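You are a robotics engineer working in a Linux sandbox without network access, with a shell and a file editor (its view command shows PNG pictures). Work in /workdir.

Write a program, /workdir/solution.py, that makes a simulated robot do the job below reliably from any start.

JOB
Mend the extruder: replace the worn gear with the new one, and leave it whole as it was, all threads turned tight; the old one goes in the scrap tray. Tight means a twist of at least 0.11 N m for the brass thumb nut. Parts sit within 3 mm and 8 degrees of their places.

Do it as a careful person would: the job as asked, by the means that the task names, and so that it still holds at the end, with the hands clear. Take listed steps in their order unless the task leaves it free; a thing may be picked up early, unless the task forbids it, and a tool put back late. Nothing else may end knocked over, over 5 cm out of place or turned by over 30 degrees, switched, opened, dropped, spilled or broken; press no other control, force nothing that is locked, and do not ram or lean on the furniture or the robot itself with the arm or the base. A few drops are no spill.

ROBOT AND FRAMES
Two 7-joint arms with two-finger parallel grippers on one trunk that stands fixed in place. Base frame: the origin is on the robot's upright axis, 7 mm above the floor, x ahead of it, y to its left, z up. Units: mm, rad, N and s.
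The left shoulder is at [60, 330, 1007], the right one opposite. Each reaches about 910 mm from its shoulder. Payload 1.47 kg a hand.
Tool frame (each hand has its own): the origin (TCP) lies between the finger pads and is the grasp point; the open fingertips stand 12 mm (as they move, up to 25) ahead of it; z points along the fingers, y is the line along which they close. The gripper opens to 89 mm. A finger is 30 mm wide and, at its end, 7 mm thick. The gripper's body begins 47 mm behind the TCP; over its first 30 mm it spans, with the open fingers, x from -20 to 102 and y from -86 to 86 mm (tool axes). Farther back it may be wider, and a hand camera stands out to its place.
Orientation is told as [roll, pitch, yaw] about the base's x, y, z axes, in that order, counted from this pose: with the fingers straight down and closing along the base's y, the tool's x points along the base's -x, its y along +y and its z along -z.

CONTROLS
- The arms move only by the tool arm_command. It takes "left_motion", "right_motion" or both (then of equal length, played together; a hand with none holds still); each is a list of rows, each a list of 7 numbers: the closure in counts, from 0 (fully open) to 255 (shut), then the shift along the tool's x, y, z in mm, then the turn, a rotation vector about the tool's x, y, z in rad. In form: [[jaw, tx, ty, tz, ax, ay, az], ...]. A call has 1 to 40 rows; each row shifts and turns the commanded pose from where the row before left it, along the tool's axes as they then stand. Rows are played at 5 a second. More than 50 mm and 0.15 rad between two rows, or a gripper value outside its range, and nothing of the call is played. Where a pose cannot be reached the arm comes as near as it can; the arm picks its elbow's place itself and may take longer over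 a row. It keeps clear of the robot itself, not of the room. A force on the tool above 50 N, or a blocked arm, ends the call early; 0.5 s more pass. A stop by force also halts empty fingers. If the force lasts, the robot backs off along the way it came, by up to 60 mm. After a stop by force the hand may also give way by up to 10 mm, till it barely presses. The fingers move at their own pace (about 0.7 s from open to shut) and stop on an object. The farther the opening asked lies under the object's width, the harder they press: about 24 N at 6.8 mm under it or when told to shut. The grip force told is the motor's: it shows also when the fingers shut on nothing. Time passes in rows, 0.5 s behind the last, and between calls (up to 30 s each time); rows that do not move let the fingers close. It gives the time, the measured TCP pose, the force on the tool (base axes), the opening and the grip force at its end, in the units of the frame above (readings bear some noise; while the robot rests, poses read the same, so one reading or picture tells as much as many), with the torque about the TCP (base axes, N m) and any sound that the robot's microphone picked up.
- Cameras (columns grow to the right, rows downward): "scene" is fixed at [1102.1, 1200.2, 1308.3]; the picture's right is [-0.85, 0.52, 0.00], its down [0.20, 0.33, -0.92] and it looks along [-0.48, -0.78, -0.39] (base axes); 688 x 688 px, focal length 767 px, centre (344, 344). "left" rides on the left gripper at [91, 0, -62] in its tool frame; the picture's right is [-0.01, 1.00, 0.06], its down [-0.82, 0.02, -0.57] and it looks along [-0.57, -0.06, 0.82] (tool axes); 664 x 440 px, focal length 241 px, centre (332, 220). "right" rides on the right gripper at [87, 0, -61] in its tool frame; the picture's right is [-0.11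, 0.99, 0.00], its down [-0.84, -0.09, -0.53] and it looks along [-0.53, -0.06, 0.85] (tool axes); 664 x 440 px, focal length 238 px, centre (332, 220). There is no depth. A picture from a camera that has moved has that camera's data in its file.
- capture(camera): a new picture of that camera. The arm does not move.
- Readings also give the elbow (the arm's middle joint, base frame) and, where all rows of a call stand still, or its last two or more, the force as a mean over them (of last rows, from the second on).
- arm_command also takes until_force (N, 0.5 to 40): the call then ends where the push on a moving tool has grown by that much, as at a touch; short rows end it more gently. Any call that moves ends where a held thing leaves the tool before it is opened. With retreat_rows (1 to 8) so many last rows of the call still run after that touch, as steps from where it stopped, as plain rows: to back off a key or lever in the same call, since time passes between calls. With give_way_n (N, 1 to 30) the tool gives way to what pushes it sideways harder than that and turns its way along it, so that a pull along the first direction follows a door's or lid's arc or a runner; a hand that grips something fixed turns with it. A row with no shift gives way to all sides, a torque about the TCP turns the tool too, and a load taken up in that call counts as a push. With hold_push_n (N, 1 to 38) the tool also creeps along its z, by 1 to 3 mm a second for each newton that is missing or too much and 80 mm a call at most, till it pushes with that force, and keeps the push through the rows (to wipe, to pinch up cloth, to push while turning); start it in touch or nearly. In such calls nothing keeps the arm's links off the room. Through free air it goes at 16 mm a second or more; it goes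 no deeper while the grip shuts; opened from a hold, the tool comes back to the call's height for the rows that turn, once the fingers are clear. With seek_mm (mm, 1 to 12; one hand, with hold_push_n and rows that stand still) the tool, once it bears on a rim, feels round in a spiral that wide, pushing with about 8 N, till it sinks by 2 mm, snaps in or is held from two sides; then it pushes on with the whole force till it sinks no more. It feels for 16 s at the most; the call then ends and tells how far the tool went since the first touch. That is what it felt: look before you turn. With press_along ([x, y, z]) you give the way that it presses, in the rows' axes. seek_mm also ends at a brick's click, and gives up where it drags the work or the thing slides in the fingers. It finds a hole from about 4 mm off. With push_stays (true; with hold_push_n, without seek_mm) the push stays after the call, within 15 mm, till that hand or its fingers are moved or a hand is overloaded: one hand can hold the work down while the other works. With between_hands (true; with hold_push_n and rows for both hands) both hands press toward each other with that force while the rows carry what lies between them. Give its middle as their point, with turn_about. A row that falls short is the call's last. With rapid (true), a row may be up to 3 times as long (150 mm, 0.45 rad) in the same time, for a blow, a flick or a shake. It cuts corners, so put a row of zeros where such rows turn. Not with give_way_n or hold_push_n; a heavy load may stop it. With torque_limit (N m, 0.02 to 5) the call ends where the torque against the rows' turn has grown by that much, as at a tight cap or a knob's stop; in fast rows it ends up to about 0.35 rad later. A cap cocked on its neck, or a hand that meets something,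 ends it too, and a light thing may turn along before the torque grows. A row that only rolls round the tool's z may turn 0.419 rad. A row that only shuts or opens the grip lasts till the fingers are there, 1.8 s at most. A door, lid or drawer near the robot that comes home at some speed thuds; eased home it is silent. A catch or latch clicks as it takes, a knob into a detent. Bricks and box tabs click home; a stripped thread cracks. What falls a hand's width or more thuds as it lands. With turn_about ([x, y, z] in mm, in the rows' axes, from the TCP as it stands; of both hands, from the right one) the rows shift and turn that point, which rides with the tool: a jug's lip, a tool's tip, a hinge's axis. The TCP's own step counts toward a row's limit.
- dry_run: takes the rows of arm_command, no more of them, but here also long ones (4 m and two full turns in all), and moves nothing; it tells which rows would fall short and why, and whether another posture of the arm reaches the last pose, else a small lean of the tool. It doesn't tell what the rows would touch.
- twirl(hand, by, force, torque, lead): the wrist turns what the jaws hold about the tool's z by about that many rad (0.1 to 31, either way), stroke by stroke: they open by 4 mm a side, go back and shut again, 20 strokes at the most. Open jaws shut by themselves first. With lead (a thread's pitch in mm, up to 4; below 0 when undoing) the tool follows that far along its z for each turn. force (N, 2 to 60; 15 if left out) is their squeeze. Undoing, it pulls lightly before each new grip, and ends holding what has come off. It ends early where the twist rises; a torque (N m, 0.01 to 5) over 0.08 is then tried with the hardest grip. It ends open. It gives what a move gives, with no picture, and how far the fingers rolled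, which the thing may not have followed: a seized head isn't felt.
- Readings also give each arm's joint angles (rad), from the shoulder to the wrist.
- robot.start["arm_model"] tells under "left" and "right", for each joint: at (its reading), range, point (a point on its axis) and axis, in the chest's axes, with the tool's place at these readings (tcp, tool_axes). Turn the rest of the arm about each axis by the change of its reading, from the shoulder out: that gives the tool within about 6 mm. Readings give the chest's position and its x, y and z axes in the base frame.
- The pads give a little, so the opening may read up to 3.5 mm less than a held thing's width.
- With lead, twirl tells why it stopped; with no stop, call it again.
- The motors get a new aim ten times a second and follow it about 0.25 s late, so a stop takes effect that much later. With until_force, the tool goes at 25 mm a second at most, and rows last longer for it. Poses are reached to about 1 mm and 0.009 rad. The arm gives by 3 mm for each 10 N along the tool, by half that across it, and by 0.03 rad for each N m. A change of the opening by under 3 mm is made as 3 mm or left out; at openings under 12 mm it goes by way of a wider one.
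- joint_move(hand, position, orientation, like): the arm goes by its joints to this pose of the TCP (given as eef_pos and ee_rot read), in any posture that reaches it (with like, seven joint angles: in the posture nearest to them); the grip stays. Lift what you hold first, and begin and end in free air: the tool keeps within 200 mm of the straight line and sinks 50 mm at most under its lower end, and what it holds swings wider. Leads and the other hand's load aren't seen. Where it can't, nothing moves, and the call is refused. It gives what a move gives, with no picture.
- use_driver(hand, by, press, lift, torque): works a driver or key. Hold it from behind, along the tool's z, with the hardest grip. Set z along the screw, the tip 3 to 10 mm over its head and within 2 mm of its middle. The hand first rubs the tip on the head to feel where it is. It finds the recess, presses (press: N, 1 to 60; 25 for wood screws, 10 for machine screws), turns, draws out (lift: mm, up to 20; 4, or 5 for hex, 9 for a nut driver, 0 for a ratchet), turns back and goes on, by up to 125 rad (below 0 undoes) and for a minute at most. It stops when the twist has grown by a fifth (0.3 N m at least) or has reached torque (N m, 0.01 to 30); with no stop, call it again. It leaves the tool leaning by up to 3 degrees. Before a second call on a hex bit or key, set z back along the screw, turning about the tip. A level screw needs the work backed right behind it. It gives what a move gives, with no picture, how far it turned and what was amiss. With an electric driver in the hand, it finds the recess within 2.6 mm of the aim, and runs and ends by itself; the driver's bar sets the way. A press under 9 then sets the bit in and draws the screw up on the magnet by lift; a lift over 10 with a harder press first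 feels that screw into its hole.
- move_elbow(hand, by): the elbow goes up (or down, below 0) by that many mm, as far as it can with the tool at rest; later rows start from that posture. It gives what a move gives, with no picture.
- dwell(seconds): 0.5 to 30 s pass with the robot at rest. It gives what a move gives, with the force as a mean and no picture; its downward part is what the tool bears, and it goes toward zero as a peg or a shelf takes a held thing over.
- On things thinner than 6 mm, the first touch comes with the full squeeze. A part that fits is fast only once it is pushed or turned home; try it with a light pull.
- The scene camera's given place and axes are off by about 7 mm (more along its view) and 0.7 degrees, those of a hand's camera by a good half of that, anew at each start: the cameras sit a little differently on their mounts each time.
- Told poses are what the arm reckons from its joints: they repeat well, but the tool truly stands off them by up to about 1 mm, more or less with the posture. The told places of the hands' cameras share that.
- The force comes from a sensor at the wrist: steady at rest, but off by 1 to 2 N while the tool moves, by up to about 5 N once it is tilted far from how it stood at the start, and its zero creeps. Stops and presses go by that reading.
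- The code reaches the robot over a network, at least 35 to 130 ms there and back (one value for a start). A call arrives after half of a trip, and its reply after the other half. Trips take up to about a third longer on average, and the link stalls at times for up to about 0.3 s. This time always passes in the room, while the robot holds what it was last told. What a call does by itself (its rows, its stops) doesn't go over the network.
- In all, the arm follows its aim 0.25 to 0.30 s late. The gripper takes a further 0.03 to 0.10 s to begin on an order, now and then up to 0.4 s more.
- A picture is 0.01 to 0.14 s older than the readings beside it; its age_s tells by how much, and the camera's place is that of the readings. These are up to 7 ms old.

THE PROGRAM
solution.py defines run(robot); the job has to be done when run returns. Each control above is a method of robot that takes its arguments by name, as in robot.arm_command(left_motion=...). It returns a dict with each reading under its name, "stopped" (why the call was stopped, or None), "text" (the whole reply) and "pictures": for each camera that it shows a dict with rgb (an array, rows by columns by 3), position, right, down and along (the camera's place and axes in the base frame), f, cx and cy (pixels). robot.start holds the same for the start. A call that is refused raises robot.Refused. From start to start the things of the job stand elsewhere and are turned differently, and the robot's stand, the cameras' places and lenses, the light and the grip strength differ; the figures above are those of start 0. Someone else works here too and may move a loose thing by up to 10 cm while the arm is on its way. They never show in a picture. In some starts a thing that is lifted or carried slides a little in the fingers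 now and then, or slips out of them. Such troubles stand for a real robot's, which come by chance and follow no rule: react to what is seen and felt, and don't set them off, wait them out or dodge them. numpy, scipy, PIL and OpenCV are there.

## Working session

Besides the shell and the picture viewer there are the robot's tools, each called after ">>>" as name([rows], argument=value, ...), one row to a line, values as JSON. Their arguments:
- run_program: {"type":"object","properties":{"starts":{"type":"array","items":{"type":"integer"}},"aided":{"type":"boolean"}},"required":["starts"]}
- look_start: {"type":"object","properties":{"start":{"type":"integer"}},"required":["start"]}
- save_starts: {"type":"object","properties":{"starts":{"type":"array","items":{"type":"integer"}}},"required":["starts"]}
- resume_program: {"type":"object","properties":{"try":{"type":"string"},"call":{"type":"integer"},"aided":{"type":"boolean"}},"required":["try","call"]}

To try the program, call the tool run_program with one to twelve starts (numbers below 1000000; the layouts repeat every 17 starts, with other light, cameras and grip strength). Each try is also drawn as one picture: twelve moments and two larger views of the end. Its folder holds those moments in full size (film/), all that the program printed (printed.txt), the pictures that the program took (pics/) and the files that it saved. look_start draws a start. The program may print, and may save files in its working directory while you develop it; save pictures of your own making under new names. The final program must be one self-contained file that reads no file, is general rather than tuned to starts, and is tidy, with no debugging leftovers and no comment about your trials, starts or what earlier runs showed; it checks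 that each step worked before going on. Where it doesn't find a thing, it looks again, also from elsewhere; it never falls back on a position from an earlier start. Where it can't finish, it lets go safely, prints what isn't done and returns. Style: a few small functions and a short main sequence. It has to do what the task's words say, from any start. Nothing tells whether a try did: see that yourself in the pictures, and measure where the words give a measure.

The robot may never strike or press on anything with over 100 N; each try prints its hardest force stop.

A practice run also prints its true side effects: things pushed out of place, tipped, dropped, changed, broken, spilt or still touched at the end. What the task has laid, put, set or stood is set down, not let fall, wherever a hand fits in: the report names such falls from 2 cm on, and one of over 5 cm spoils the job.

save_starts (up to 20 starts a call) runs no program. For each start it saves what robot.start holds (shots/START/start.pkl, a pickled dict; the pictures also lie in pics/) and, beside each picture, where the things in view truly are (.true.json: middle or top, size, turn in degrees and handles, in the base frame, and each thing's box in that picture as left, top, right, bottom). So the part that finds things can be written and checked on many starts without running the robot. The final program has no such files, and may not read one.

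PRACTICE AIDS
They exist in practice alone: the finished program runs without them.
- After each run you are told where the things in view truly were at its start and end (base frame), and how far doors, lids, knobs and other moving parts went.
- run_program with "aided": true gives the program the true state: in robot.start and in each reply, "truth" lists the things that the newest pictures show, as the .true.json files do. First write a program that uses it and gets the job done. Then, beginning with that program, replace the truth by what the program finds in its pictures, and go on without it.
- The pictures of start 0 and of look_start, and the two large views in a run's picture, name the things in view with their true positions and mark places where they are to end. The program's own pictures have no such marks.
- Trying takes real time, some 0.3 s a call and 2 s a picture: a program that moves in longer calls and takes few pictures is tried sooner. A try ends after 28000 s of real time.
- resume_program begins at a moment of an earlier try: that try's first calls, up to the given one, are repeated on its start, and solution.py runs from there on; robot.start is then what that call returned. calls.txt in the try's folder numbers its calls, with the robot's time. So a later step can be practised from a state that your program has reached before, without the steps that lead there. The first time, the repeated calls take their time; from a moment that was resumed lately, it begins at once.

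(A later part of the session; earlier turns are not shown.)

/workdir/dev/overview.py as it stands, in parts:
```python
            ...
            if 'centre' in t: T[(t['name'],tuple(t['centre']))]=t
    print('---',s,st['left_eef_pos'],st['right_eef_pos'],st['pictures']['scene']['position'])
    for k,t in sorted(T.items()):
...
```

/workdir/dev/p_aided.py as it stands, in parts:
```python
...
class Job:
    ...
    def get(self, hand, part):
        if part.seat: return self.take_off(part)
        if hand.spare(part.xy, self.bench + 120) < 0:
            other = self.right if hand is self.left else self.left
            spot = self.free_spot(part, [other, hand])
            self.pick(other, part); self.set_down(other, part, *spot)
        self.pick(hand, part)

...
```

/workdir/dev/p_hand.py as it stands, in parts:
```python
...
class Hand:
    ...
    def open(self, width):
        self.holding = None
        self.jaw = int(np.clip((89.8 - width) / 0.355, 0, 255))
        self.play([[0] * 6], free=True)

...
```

View /workdir/runs/012_start8/film.png

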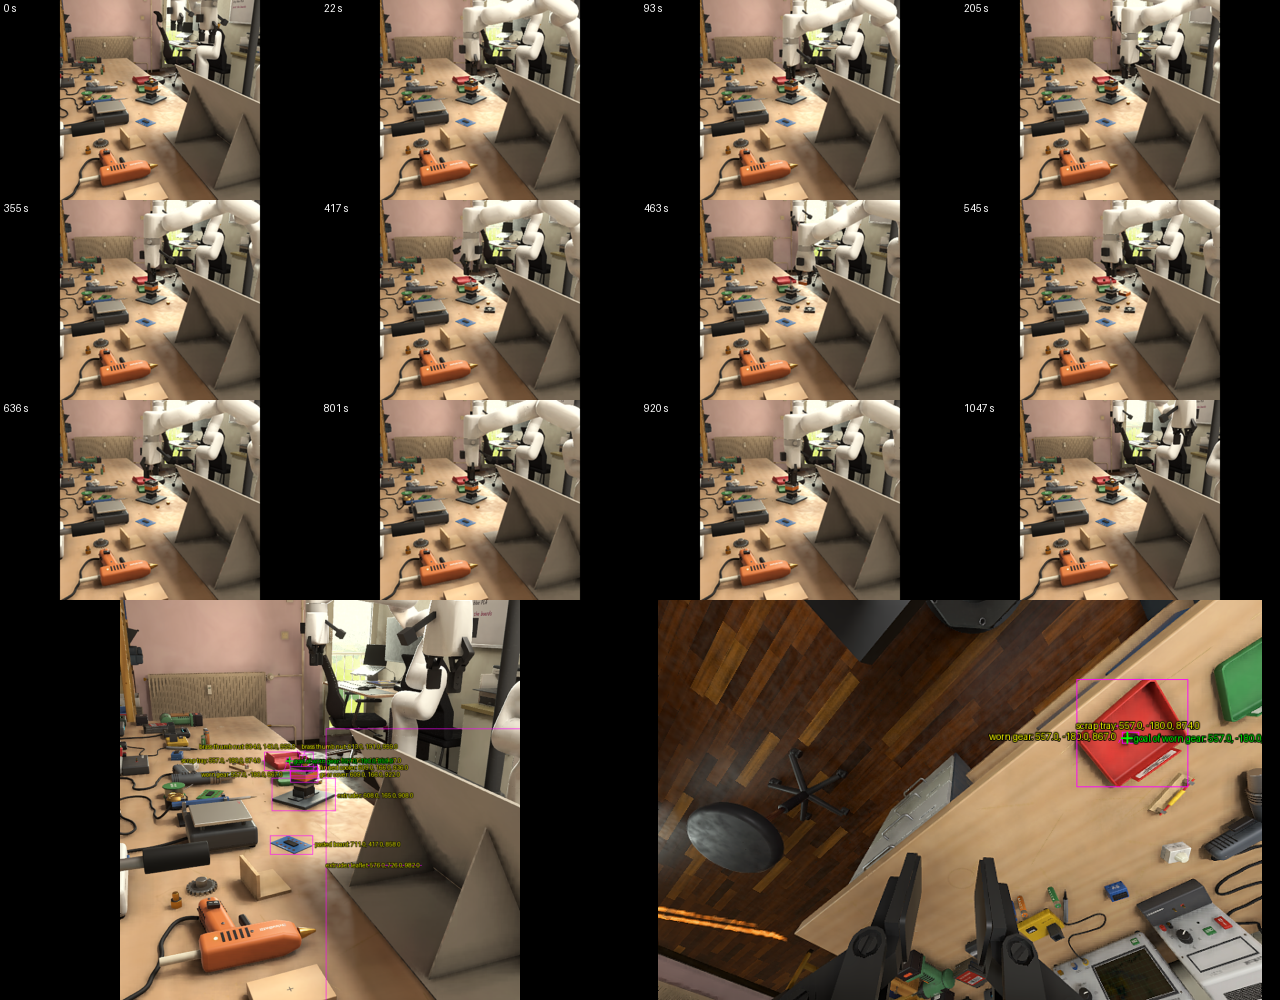

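```bash
cd /workdir; python3 - <<'E'
import pickle
for r in ('012_start8','012_start19'):
    try:
        L=pickle.load(open(f'runs/{r}/log.pkl','rb')); print(r,len(L))
    except Exception as e: print(r,e)
L=pickle.load(open('runs/012_start8/log.pkl','rb'))
n=0
for name,k,r in L:
    if name not in('print','start'): n+=1
    if name=='twirl' : print(n,k); print(r['text'][:1500]); print()
    if n>245: break
E
cat runs/012_start19/printed.txt | cut -c1-200 | head -70
```

```text
012_start8 370
012_start19 396
21 {'hand': 'left', 'by': -31, 'lead': -0.7, 'torque': 0.6, 'force': 20}
clock: 93.4
left_eef_pos: [607.5, 138.5, 984.4]
left_ee_rot: [0.002, -0.011, -0.803]
left_ft_force: [0.2, 0.2, 0.0]
left_mean force: [0.1, 0.07, 0.1]
left_moment: [-0.03, 0.03, -0.01]
left_width: 25.9
left_grip_force: 0.2
left_joint angles: [0.798, 0.412, -0.579, 1.524, 0.237, 1.265, 2.527]
left_elbow: [191.1, 237.1, 1257.9]
right_eef_pos: [389.4, -409.8, 1170.1]
right_ee_rot: [0.0, 0.0, -0.866]
right_ft_force: [0.1, -0.1, 0.2]
right_mean force: [0.15, -0.08, 0.19]
right_moment: [0.03, 0.03, 0.01]
right_width: 88.8
right_grip_force: 0.1
right_joint angles: [0.384, -0.463, -0.426, 1.845, -0.188, 1.721, -2.307]
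right_elbow: [-12.9, -382.9, 1290.9]
chest position: [0.0, -0.0, 1006.9]
chest axes: [[1.0, 0.0, 0.0], [0.0, 1.0, 0.0], [0.0, 0.0, 1.0]]
fingers rolled: -17.977
strokes: 6

22 {'hand': 'left', 'by': -31, 'lead': -0.7, 'torque': 0.6, 'force': 20}
clock: 164.5
left_eef_pos: [607.2, 138.3, 985.4]
left_ee_rot: [0.01, -0.009, -0.623]
left_ft_force: [0.0, 0.0, 0.4]
left_mean force: [-0.07, -0.02, 0.34]
left_moment: [0.0, 0.0, 0.0]
left_width: 25.9
left_grip_force: 0.1
left_joint angles: [0.585, 0.368, -0.302, 1.529, 0.105, 1.25, 2.789]
left_elbow: [196.1, 258.9, 1262.0]
right_eef_pos: [389.4, -409.8, 1170.1]
right_ee_rot: [0.0, 0.0, -0.866]
right_ft_force: [0.3, -0.1, 0.2]
right_mean force: [0.22, -0.1, 0.16]
right_moment: [0.03, 0.05, 0.0]
right_width: 88.8
right_grip_force: 0.0
right_joint angles: [0.384, -0.463, -0.426, 1.845, -0.188, 1.721, -2.307]
right_elbow: [-12.9, -382.9, 1290.9]
chest position: [0.0, -0.0, 1006.9]
chest axes: [[1.0, 0.0, 0.0], [0.0, 1.0, 0.0], [0.0, 0.0, 1.0]]
fingers rolled: -15.882
strokes: 6

23 {'hand': 'left', 'by': -31, 'lead': -0.7, 'torque': 0.6, 'force': 20}
clock: 194.0
left_eef_pos: [606.8, 138.2, 990.5]
left_ee_rot: [0.007, -0.005, -0.619]
left_ft_force: [0.3, 0.0, -0.4]
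left_moment: [0.0, 0.03, 0.0]
left_width: 16.8
left_grip_force: 28.2
left_joint angles: [0.555, 0.367, -0.267, 1.513, 0.093, 1.269, 2.8]
left_elbow: [196.8, 262.0, 1261.9]
right_eef_pos: [389.4, -409.8, 1170.1]
right_ee_rot: [0.0, 0.0, -0.866]
right_ft_force: [0.5, -0.2, 0.4]
right_moment: [0.04, 0.07, 0.0]
right_width: 88.8
right_grip_force: 0.0
right_joint angles: [0.384, -0.463, -0.426, 1.845, -0.188, 1.721, -2.307]
right_elbow: [-12.9, -382.9, 1290.9]
chest position: [0.0, -0.0, 1006.9]
chest axes: [[1.0, 0.0, 0.0], [0.0, 1.0, 0.0], [0.0, 0.0, 1.0]]
fingers rolled: -6.283
strokes: 3
stopped: it has come off its thread and is still held

41 {'hand': 'left', 'by': -31, 'lead': -0.7, 'torque': 0.6, 'force': 20}
clock: 283.7
left_eef_pos: [616.3, 190.1, 984.6]
left_ee_rot: [-0.003, -0.009, -0.717]
left_ft_force: [0.3, 0.2, -0.1]
left_mean force: [0.38, 0.18, -0.07]
left_moment: [-0.03, 0.05, -0.01]
left_width: 25.6
left_grip_force: 0.0
left_joint angles: [0.483, 0.351, -0.291, 1.553, 0.112, 1.248, 2.599]
left_elbow: [198.0, 274.9, 1265.2]
right_eef_pos: [389.4, -409.8, 1170.1]
right_ee_rot: [0.0, 0.0, -0.866]
right_ft_force: [0.2, -0.3, 0.3]
right_mean force: [0.15, -0.24, 0.21]
right_moment: [0.05, 0.03, 0.0]
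right_width: 88.8
right_grip_force: 0.1
right_joint angles: [0.384, -0.463, -0.426, 1.845, -0.188, 1.721, -2.307]
right_elbow: [-12.9, -382.9, 1290.9]
chest position: [0.0, -0.0, 1006.9]
chest axes: [[1.0, 0.0, 0.0], [0.0, 1.0, 0.0], [0.0, 0.0, 1.0]]
fingers rolled: -17.977
strokes: 6

42 {'hand': 'left', 'by': -31, 'lead': -0.7, 'torque': 0.6, 'force': 20}
clock: 354.7
left_eef_pos: [616.2, 189.8, 986.1]
left_ee_rot: [0.007, -0.005, -0.546]
left_ft_force: [0.7, 0.7, -0.5]
left_mean force: [0.63, 0.67, -0.52]
left_moment: [-0.11, 0.1, -0.01]
left_width: 25.6
left_grip_force: 0.0
left_joint angles: [0.454, 0.346, -0.248, 1.552, 0.082, 1.248, 2.789]
left_elbow: [197.9, 277.0, 1264.9]
right_eef_pos: [389.4, -409.8, 1170.1]
right_ee_rot: [0.0, 0.0, -0.866]
right_ft_force: [0.2, -0.1, 0.1]
right_mean force: [0.28, -0.17, 0.12]
right_moment: [0.03, 0.04, 0.0]
right_width: 88.8
right_grip_force: 0.1
right_joint angles: [0.384, -0.463, -0.426, 1.845, -0.188, 1.721, -2.307]
right_elbow: [-12.9, -382.9, 1290.9]
chest position: [0.0, -0.0, 1006.9]
chest axes: [[1.0, 0.0, 0.0], [0.0, 1.0, 0.0], [0.0, 0.0, 1.0]]
fingers rolled: -15.882
strokes: 6

43 {'hand': 'left', 'by': -31, 'lead': -0.7, 'torque': 0.6, 'force': 20}
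clock: 371.4
left_eef_pos: [615.4, 190.3, 991.3]
left_ee_rot: [0.011, -0.004, -0.544]
left_ft_force: [0.5, 0.1, -0.5]
left_moment: [-0.02, 0.06, -0.01]
left_width: 16.3
left_grip_force: 28.6
left_joint angles: [0.454, 0.342, -0.246, 1.543, 0.077, 1.262, 2.794]
left_elbow: [197.0, 278.1, 1266.0]
right_eef_pos: [389.4, -409.8, 1170.1]
right_ee_rot: [0.0, 0.0, -0.866]
right_ft_force: [0.2, -0.3, 0.3]
right_moment: [0.04, 0.03, -0.01]
right_width: 88.8
right_grip_force: 0.1
right_joint angles: [0.384, -0.463, -0.426, 1.845, -0.188, 1.721, -2.307]
right_elbow: [-12.9, -382.9, 1290.9]
chest position: [0.0, -0.0, 1006.9]
chest axes: [[1.0, 0.0, 0.0], [0.0, 1.0, 0.0], [0.0, 0.0, 1.0]]
fingers rolled: -3.142
strokes: 2
stopped: it has come off its thread and is still held

241 {'hand': 'left', 'by': 31, 'lead': 0.7, 'torque': 0.16, 'force': 15}
clock: 733.0
left_eef_pos: [605.6, 137.6, 982.9]
left_ee_rot: [0.007, -0.009, -0.113]
left_ft_force: [0.6, 0.0, 0.6]
left_mean force: [0.65, -0.08, 0.61]
left_moment: [0.01, 0.1, -0.02]
left_width: 25.6
left_grip_force: 0.1
left_joint angles: [-0.091, 0.403, 0.541, 1.529, -0.223, 1.264, -2.773]
left_elbow: [217.9, 317.0, 1259.1]
right_eef_pos: [389.5, -410.2, 1168.7]
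right_ee_rot: [0.003, 0.003, -0.778]
right_ft_force: [0.4, 0.0, 0.7]
right_mean force: [0.35, 0.04, 0.64]
right_moment: [0.02, 0.07, -0.03]
right_width: 30.4
right_grip_force: 0.1
right_joint angles: [0.267, -0.443, -0.354, 1.85, -0.145, 1.709, -2.44]
right_elbow: [-12.9, -369.1, 1292.9]
chest position: [0.0, -0.0, 1006.9]
chest axes: [[1.0, 0.0, 0.0], [0.0, 1.0, 0.0], [0.0, 0.0, 1.0]]
fingers rolled: 19.024
strokes: 7

242 {'hand': 'left', 'by': 31, 'lead': 0.7, 'torque': 0.16, 'force': 15}
clock: 801.2
left_eef_pos: [604.7, 137.8, 980.8]
left_ee_rot: [-0.005, -0.014, -0.133]
left_ft_force: [0.8, -0.1, 0.6]
left_mean force: [0.74, -0.07, 0.6]
left_moment: [0.02, 0.12, -0.02]
left_width: 25.6
left_grip_force: 0.1
left_joint angles: [-0.096, 0.391, 0.534, 1.552, -0.206, 1.241, -2.805]
left_elbow: [214.9, 318.1, 1261.0]
right_eef_pos: [389.5, -410.2, 1168.7]
right_ee_rot: [0.003, 0.003, -0.778]
right_ft_force: [0.2, 0.0, 0.4]
right_mean force: [0.21, -0.04, 0.43]
right_moment: [0.01, 0.04, -0.03]
right_width: 30.4
right_grip_force: 0.1
right_joint angles: [0.267, -0.443, -0.354, 1.85, -0.145, 1.709, -2.44]
right_elbow: [-12.9, -369.1, 1292.9]
chest position: [0.0, -0.0, 1006.9]
chest axes: [[1.0, 0.0, 0.0], [0.0, 1.0, 0.0], [0.0, 0.0, 1.0]]
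fingers rolled: 18.85
strokes: 7

243 {'hand': 'left', 'by': 31, 'lead': 0.7, 'torque': 0.16, 'force': 15}
clock: 821.4
left_eef_pos: [604.5, 138.0, 980.8]
left_ee_rot: [-0.002, 0.012, 2.31]
left_ft_force: [1.0, -0.2, 0.9]
left_mean force: [0.98, -0.23, 0.85]
left_moment: [0.03, 0.16, -0.02]
left_width: 25.6
left_grip_force: 0.1
left_joint angles: [0.169, 0.353, 0.206, 1.555, -0.072, 1.229, -0.445]
left_elbow: [205.9, 294.1, 1264.0]
right_eef_pos: [389.5, -410.2, 1168.7]
right_ee_rot: [0.003, 0.003, -0.778]
right_ft_force: [0.2, -0.1, 0.3]
right_mean force: [0.16, -0.08, 0.39]
right_moment: [0.01, 0.04, -0.02]
right_width: 30.4
right_grip_force: 0.1
right_joint angles: [0.267, -0.443, -0.354, 1.85, -0.145, 1.709, -2.44]
right_elbow: [-12.9, -369.1, 1292.9]
chest position: [0.0, -0.0, 1006.9]
chest axes: [[1.0, 0.0, 0.0], [0.0, 1.0, 0.0], [0.0, 0.0, 1.0]]
fingers rolled: 0.367
strokes: 2
stopped: the twist at the wrist rose to the torque asked for

[3] LOOK survey
[5] LOOK ex cal
[7] LOOK ex cal
[9] LOOK ex cal
[11] LOOK ex cal
[11] draw nearer 18.17
[21] LOOK ex drawn
[24] LOOK ex before brass thumb nut
[30] grip brass thumb nut 16.7 [ 0.5 -0.5  0.7]
[31] twirl  -17.98 [698.7 168.6 993.4]
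[32] twirl it has come off its thread and is still held -9.6 [697.9 169.8 998.9]
[33] spot brass thumb nut [664.  92.] 17.3 -4.89
[36] LOOK held over spot brass thumb nut
[39] set down brass thumb nut True -2.14
[44] LOOK ex before brass thumb nut
[49] grip brass thumb nut 16.7 [ 0.6 -1.7  0. ]
[50] twirl  -17.98 [664.2 210.3 993.7]
[51] twirl  -15.88 [663.9 209.7 995.5]
[52] twirl it has come off its thread and is still held -3.14 [ 662.7  209.7 1000.5]
[53] spot brass thumb nut [600. 108.] 17.65 -5.59
[56] LOOK held over spot brass thumb nut
[59] set down brass thumb nut True -0.74
[64] LOOK ex before cooling fan
[68] grip cooling fan 49.3 [0.7 0.1 0.5]
[69] spot cooling fan [608. 300.] 17.77 -0.45
[72] LOOK held over spot cooling fan
[75] set down cooling fan True -0.82
[80] LOOK ex before finned cooler
[84] grip finned cooler 49.3 [0.7 0.1 0.4]
[85] spot finned cooler [592.  44.] 17.19 -4.66
[88] LOOK held over spot finned cooler
[91] set down finned cooler True 0.08
[96] LOOK ex before gear cover
[100] grip gear cover 49.3 [ 0.4  0.3 -0.1]
[101] spot gear cover [576. 188.] 15.89 -6.15
[104] LOOK held over spot gear cover
[107] set down gear cover True -0.62
[112] LOOK ex before worn gear
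[116] grip worn gear 15.0 [0.1 0.7 0.3]
[117] spot worn gear [568. -68.] 17.96 -6.21
[120] LOOK held over spot worn gear
[123] set down worn gear True -0.46
[129] LOOK find worn gear
[129] found {'name': 'worn gear', 'centre': [567.0, -69.0, 871.0], 'size': [15.0, 15.0, 15.0], 'yaw': -175.0, 'tilt': 0, 'foot_top_z': [864.0, 879.0]} expected [567.2 -68.8]
[134] grip worn gear 15.0
[137] LOOK held over spot worn gear
[140] set down worn gear True -0.46
[141] spot new gear [568. -68.] 17.96 0.08
[145] LOOK find new gear
[145] found {'name': 'new gear', 'centre': [627.0, -235.0, 875.0], 'size': [15.0, 15.0, 15.0], 'yaw': -88.0, 'tilt': 0, 'foot_top_z': [868.0, 883.0]} expected [ 627. -235.]
[151] grip new gear 15.0
[154] LOOK held over spot new gear
[157] set down new gear True -0.46
[163] LOOK find new gear
[163] found {'name': 'new gear', 'centre': [569.0, -69.0, 871.0], 'size': [15.0, 15.0, 15.0], 'yaw': 6.0, 'tilt': 0, 'foot_top_z': [864.0, 879.0]} expected [568.4 -68.7]
[168] grip new gear 15.0
[171] LOOK held over seat new gear
[173] touch new gear True -1.04
[179] LOOK ex after new gear
[182] LOOK find gear cover
[182] found {'name': 'gear cover', 'centre': [577.0, 188.0, 872.0], 'size': [49.0, 49.0, 17.0], 'yaw': 98.0, 'tilt': 0, 'foot_top_z': [864.0, 881.0]} expected [576.5 187.6]
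[190] grip gear cover 49.3
[193] LOOK held over seat gear cover
[195] touch gear cover True 0.21
[201] LOOK ex after gear cover
[204] LOOK find finned cooler
[204] found {'name': 'finned cooler', 'centre': [593.0, 44.0, 870.0], 'size': [49.0, 49.0, 12.0], 'yaw': -177.0, 'tilt': 0, 'foot_top_z': [864.0, 876.0]} expected [592.6  43.8]
[209] grip finned cooler 49.3
[212] LOOK held over seat finned cooler
[215] touch finned cooler True -0.03
```

```bash
cd /workdir; cat > dev/data.py <<'E'
import pickle, numpy as np, cv2, glob
def load(run):
    L=pickle.load(open(f'/workdir/runs/{run}/log.pkl','rb'))
    for name,k,r in L:
        if isinstance(r,dict):
            for p in r.get('pictures',{}).values():
                if isinstance(p['rgb'],bytes): p['rgb']=cv2.imdecode(np.frombuffer(p['rgb'],np.uint8),1)
    return L
def looks(run):
    L=load(run); out=[]; last=L[0][2]; n=0
    for i,(name,k,r) in enumerate(L):
        if name not in('print','start'): n+=1
        if name=='capture':
            tag=L[i+1][2][5:] if i+1<len(L) and L[i+1][0]=='print' else ''
            s=k['camera']
            out.append(dict(n=n,tag=tag,side=s,pic=r['pictures'][s],truth=r.get('truth'),last=last))
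        elif name!='print': last=r
    return L[0][2],out
def montage(ims,cols,path,scale=1):
    ims=[cv2.resize(i,None,fx=scale,fy=scale,interpolation=cv2.INTER_CUBIC if scale>1 else cv2.INTER_AREA) if scale!=1 else i for i in ims]
    h=max(i.shape[0] for i in ims); w=max(i.shape[1] for i in ims)
    rows=(len(ims)+cols-1)//cols
    M=np.zeros((rows*h,cols*w,3),np.uint8)
    for k,i in enumerate(ims): M[k//cols*h:k//cols*h+i.shape[0],k%cols*w:k%cols*w+i.shape[1]]=i
    cv2.imwrite(path,M[...,::-1])
def label(im,t):
    im=np.ascontiguousarray(im).copy(); cv2.putText(im,t,(4,14),0,0.45,(0,0,0),3); cv2.putText(im,t,(4,14),0,0.45,(255,255,0),1); return im
E
python3 - <<'E'
import sys; sys.path.insert(0,'dev')
from data import *
st,K=looks('012_start8')
for i,k in enumerate(K): print(i,k['n'],k['tag'],k['side'])
montage([label(k['pic']['rgb'],k['tag']) for k in K[:6]],2,'out/a.png')
print(K[0]['pic'].keys())
print(K[2]['truth'])
E
```

```text
0 3 survey left
1 5 ex cal left
2 7 ex cal left
3 9 ex cal left
4 11 ex cal left
5 14 ex before brass thumb nut left
6 27 held over spot brass thumb nut left
7 36 ex before brass thumb nut left
8 47 held over spot brass thumb nut left
9 55 ex before cooling fan left
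10 63 held over spot cooling fan left
11 71 ex before finned cooler left
12 79 held over spot finned cooler left
13 87 ex before gear cover left
14 95 held over spot gear cover left
15 103 ex before worn gear left
16 111 held over spot worn gear left
17 120 find worn gear right
18 128 held over spot worn gear right
19 137 find new gear left
20 146 held over seat new gear left
21 154 ex after new gear left
22 157 find gear cover left
23 165 held over seat gear cover left
24 174 ex after gear cover left
25 177 find finned cooler left
26 186 held over seat finned cooler left
27 194 ex after finned cooler left
28 197 find cooling fan left
29 207 held over seat cooling fan left
30 215 ex after cooling fan left
31 218 find brass thumb nut left
32 226 held over seat brass thumb nut left
33 237 ex after brass thumb nut left
34 247 find brass thumb nut left
35 256 held over seat brass thumb nut left
36 265 ex after brass thumb nut left
37 277 ex end left
dict_keys(['position', 'right', 'down', 'along', 'f', 'cx', 'cy', 'age_s', 'rgb'])
[{'name': 'extruder', 'centre': [612.0, 165.0, 908.0], 'size': [126.0, 107.0, 104.0], 'yaw': -145.0, 'tilt': 0, 'foot_top_z': [856.0, 960.0]}, {'name': 'new gear', 'centre': [572.0, -13.0, 867.0], 'size': [15.0, 15.0, 15.0], 'yaw': -118.0, 'tilt': 0, 'foot_top_z': [859.0, 874.0]}, {'name': 'gear cover', 'centre': [612.0, 165.0, 922.0], 'size': [49.0, 49.0, 17.0], 'yaw': -145.0, 'tilt': 0, 'foot_top_z': [914.0, 930.0]}, {'name': 'finned cooler', 'centre': [612.0, 165.0, 936.0], 'size': [49.0, 49.0, 12.0], 'yaw': -145.0, 'tilt': 0, 'foot_top_z': [930.0, 942.0]}, {'name': 'cooling fan', 'centre': [612.0, 165.0, 947.0], 'size': [49.0, 49.0, 11.0], 'yaw': -145.0, 'tilt': 0, 'foot_top_z': [942.0, 953.0]}, {'name': 'brass thumb nut', 'centre': [616.0, 190.0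, 959.0], 'size': [17.0, 17.0, 13.0], 'yaw': 111.0, 'tilt': 0, 'foot_top_z': [953.0, 966.0]}, {'name': 'brass thumb nut', 'centre': [607.0, 139.0, 959.0], 'size': [17.0, 17.0, 13.0], 'yaw': -145.0, 'tilt': 0, 'foot_top_z': [953.0, 965.0]}, {'name': 'scrap tray', 'top': [557.0, -180.0, 859.0], 'size': [113.0, 113.0], 'yaw': -83.0}, {'name': 'spares tray', 'centre': [593.0, 1.0, 870.0], 'size': [98.0, 98.0, 28.0], 'yaw': -93.0, 'tilt': 0, 'foot_top_z': [856.0, 884.0]}, {'name': 'reflow hot plate start key', 'centre': [775.0, 313.0, 881.0], 'handles': [[773.0, 313.0, 881.0]], 'moves': 'slides', 'axis': [1.0, 0.03, 0.0], 'now': -0.0, 'shut_open': [0.0, 3.0]}, {'name': 'soldering iron', 'centre': [834.0, 223.0, 896.0], 'size': [16.0, 191.0, 16.0], 'yaw': -88.0, 'tilt': 2, 'foot_top_z': [887.0, 904.0], 'handles': [[869.0, 224.0, 896.0]]}, {'name': 'kit board', 'centre': [832.0, 74.0, 861.0], 'size': [70.0, 50.0, 10.0], 'yaw': -116.0, 'tilt': 0, 'foot_top_z': [856.0, 866.0]}, {'name': 'soldering iron rest', 'centre': [854.0, 223.0, 881.0], 'size': [70.0, 130.0, 50.0], 'yaw': -88.0, 'tilt': 0, 'foot_top_z': [856.0, 906.0]}, {'name': 'pasted board', 'centre': [711.0, 417.0, 858.0], 'size': [70.0, 50.0, 5.0], 'yaw': -62.0, 'tilt': 0, 'foot_top_z': [856.0, 861.0]}, {'name': 'reflow hot plate', 'centre': [841.0, 353.0, 888.0], 'size': [120.0, 130.0, 64.0], 'yaw': -88.0, 'tilt': 0, 'foot_top_z': [856.0, 920.0]}, {'name': 'brass wool', 'centre': [917.0, 125.0, 876.0], 'moves': 'slides', 'axis': [0.0, 0.0, -1.0], 'now': -0.0, 'shut_open': [0.0, 10.0]}]
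```

View /workdir/out/a.png

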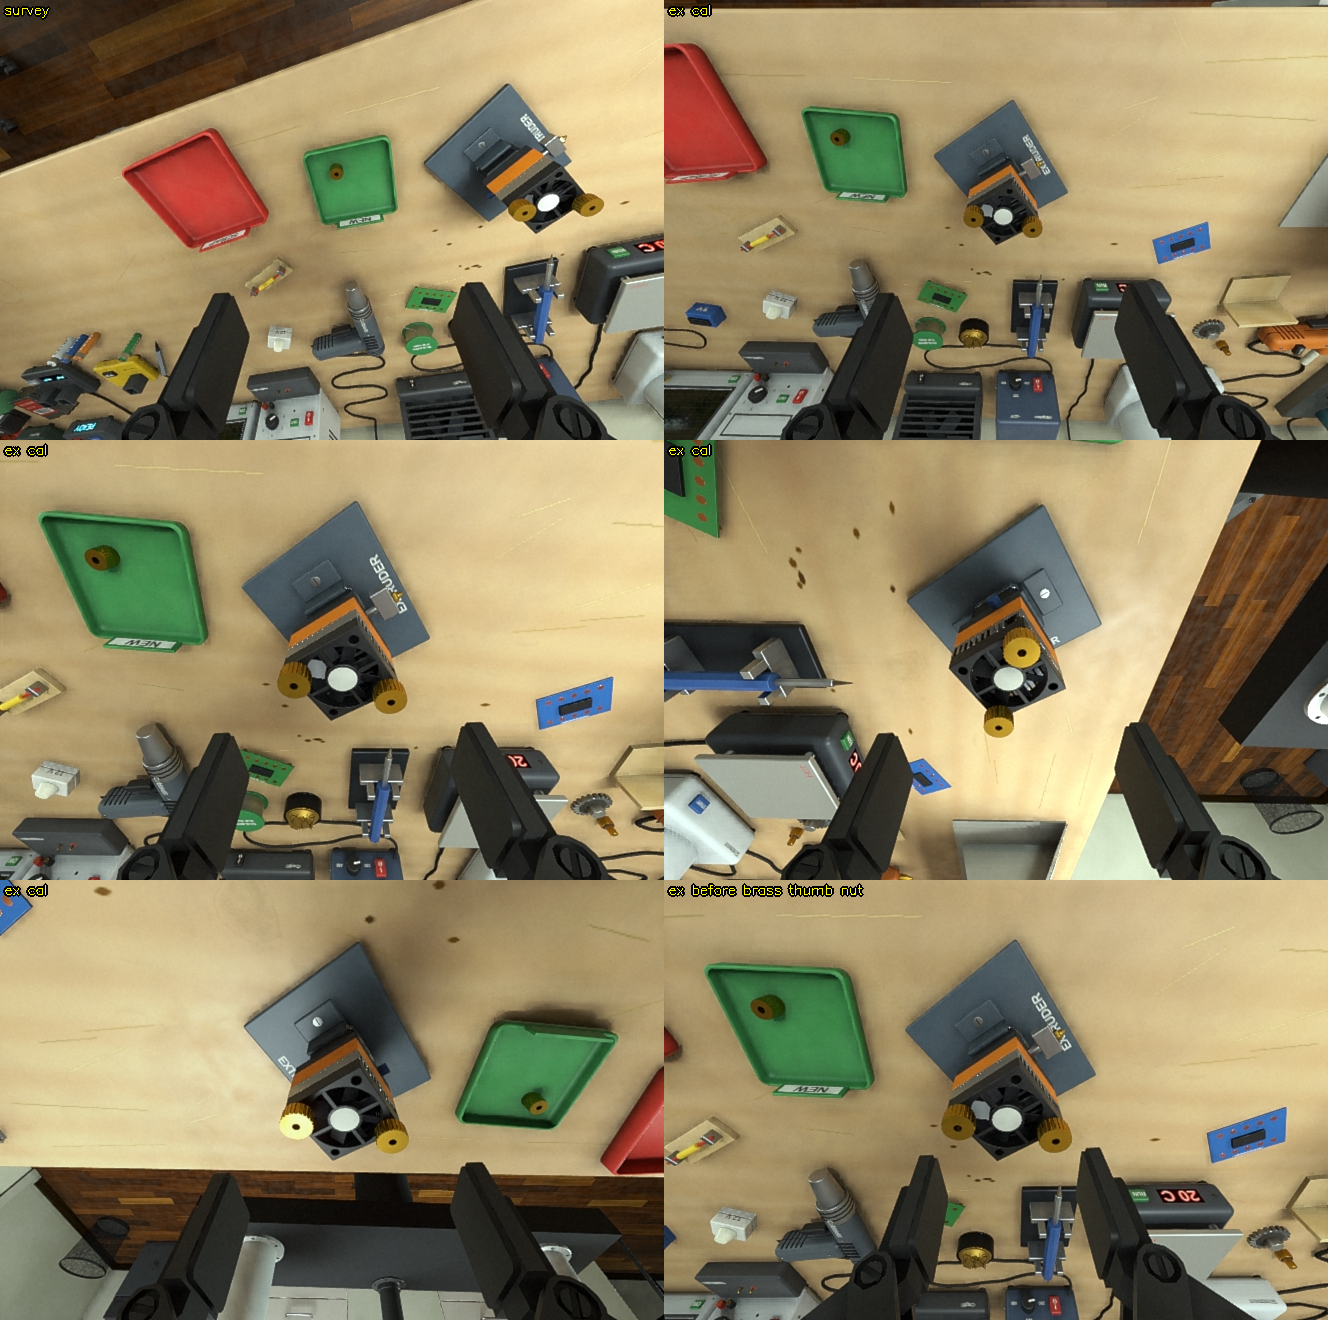

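```bash
cd /workdir; python3 - <<'E'
import sys; sys.path.insert(0,'dev')
from data import *
st,K=looks('012_start8')
montage([label(k['pic']['rgb'][20:400,170:490],k['tag']) for k in K[6:22]],4,'out/a.png')
montage([label(k['pic']['rgb'][20:400,170:490],k['tag']) for k in K[22:38]],4,'out/b.png')
E
```

```text
(no output)
```

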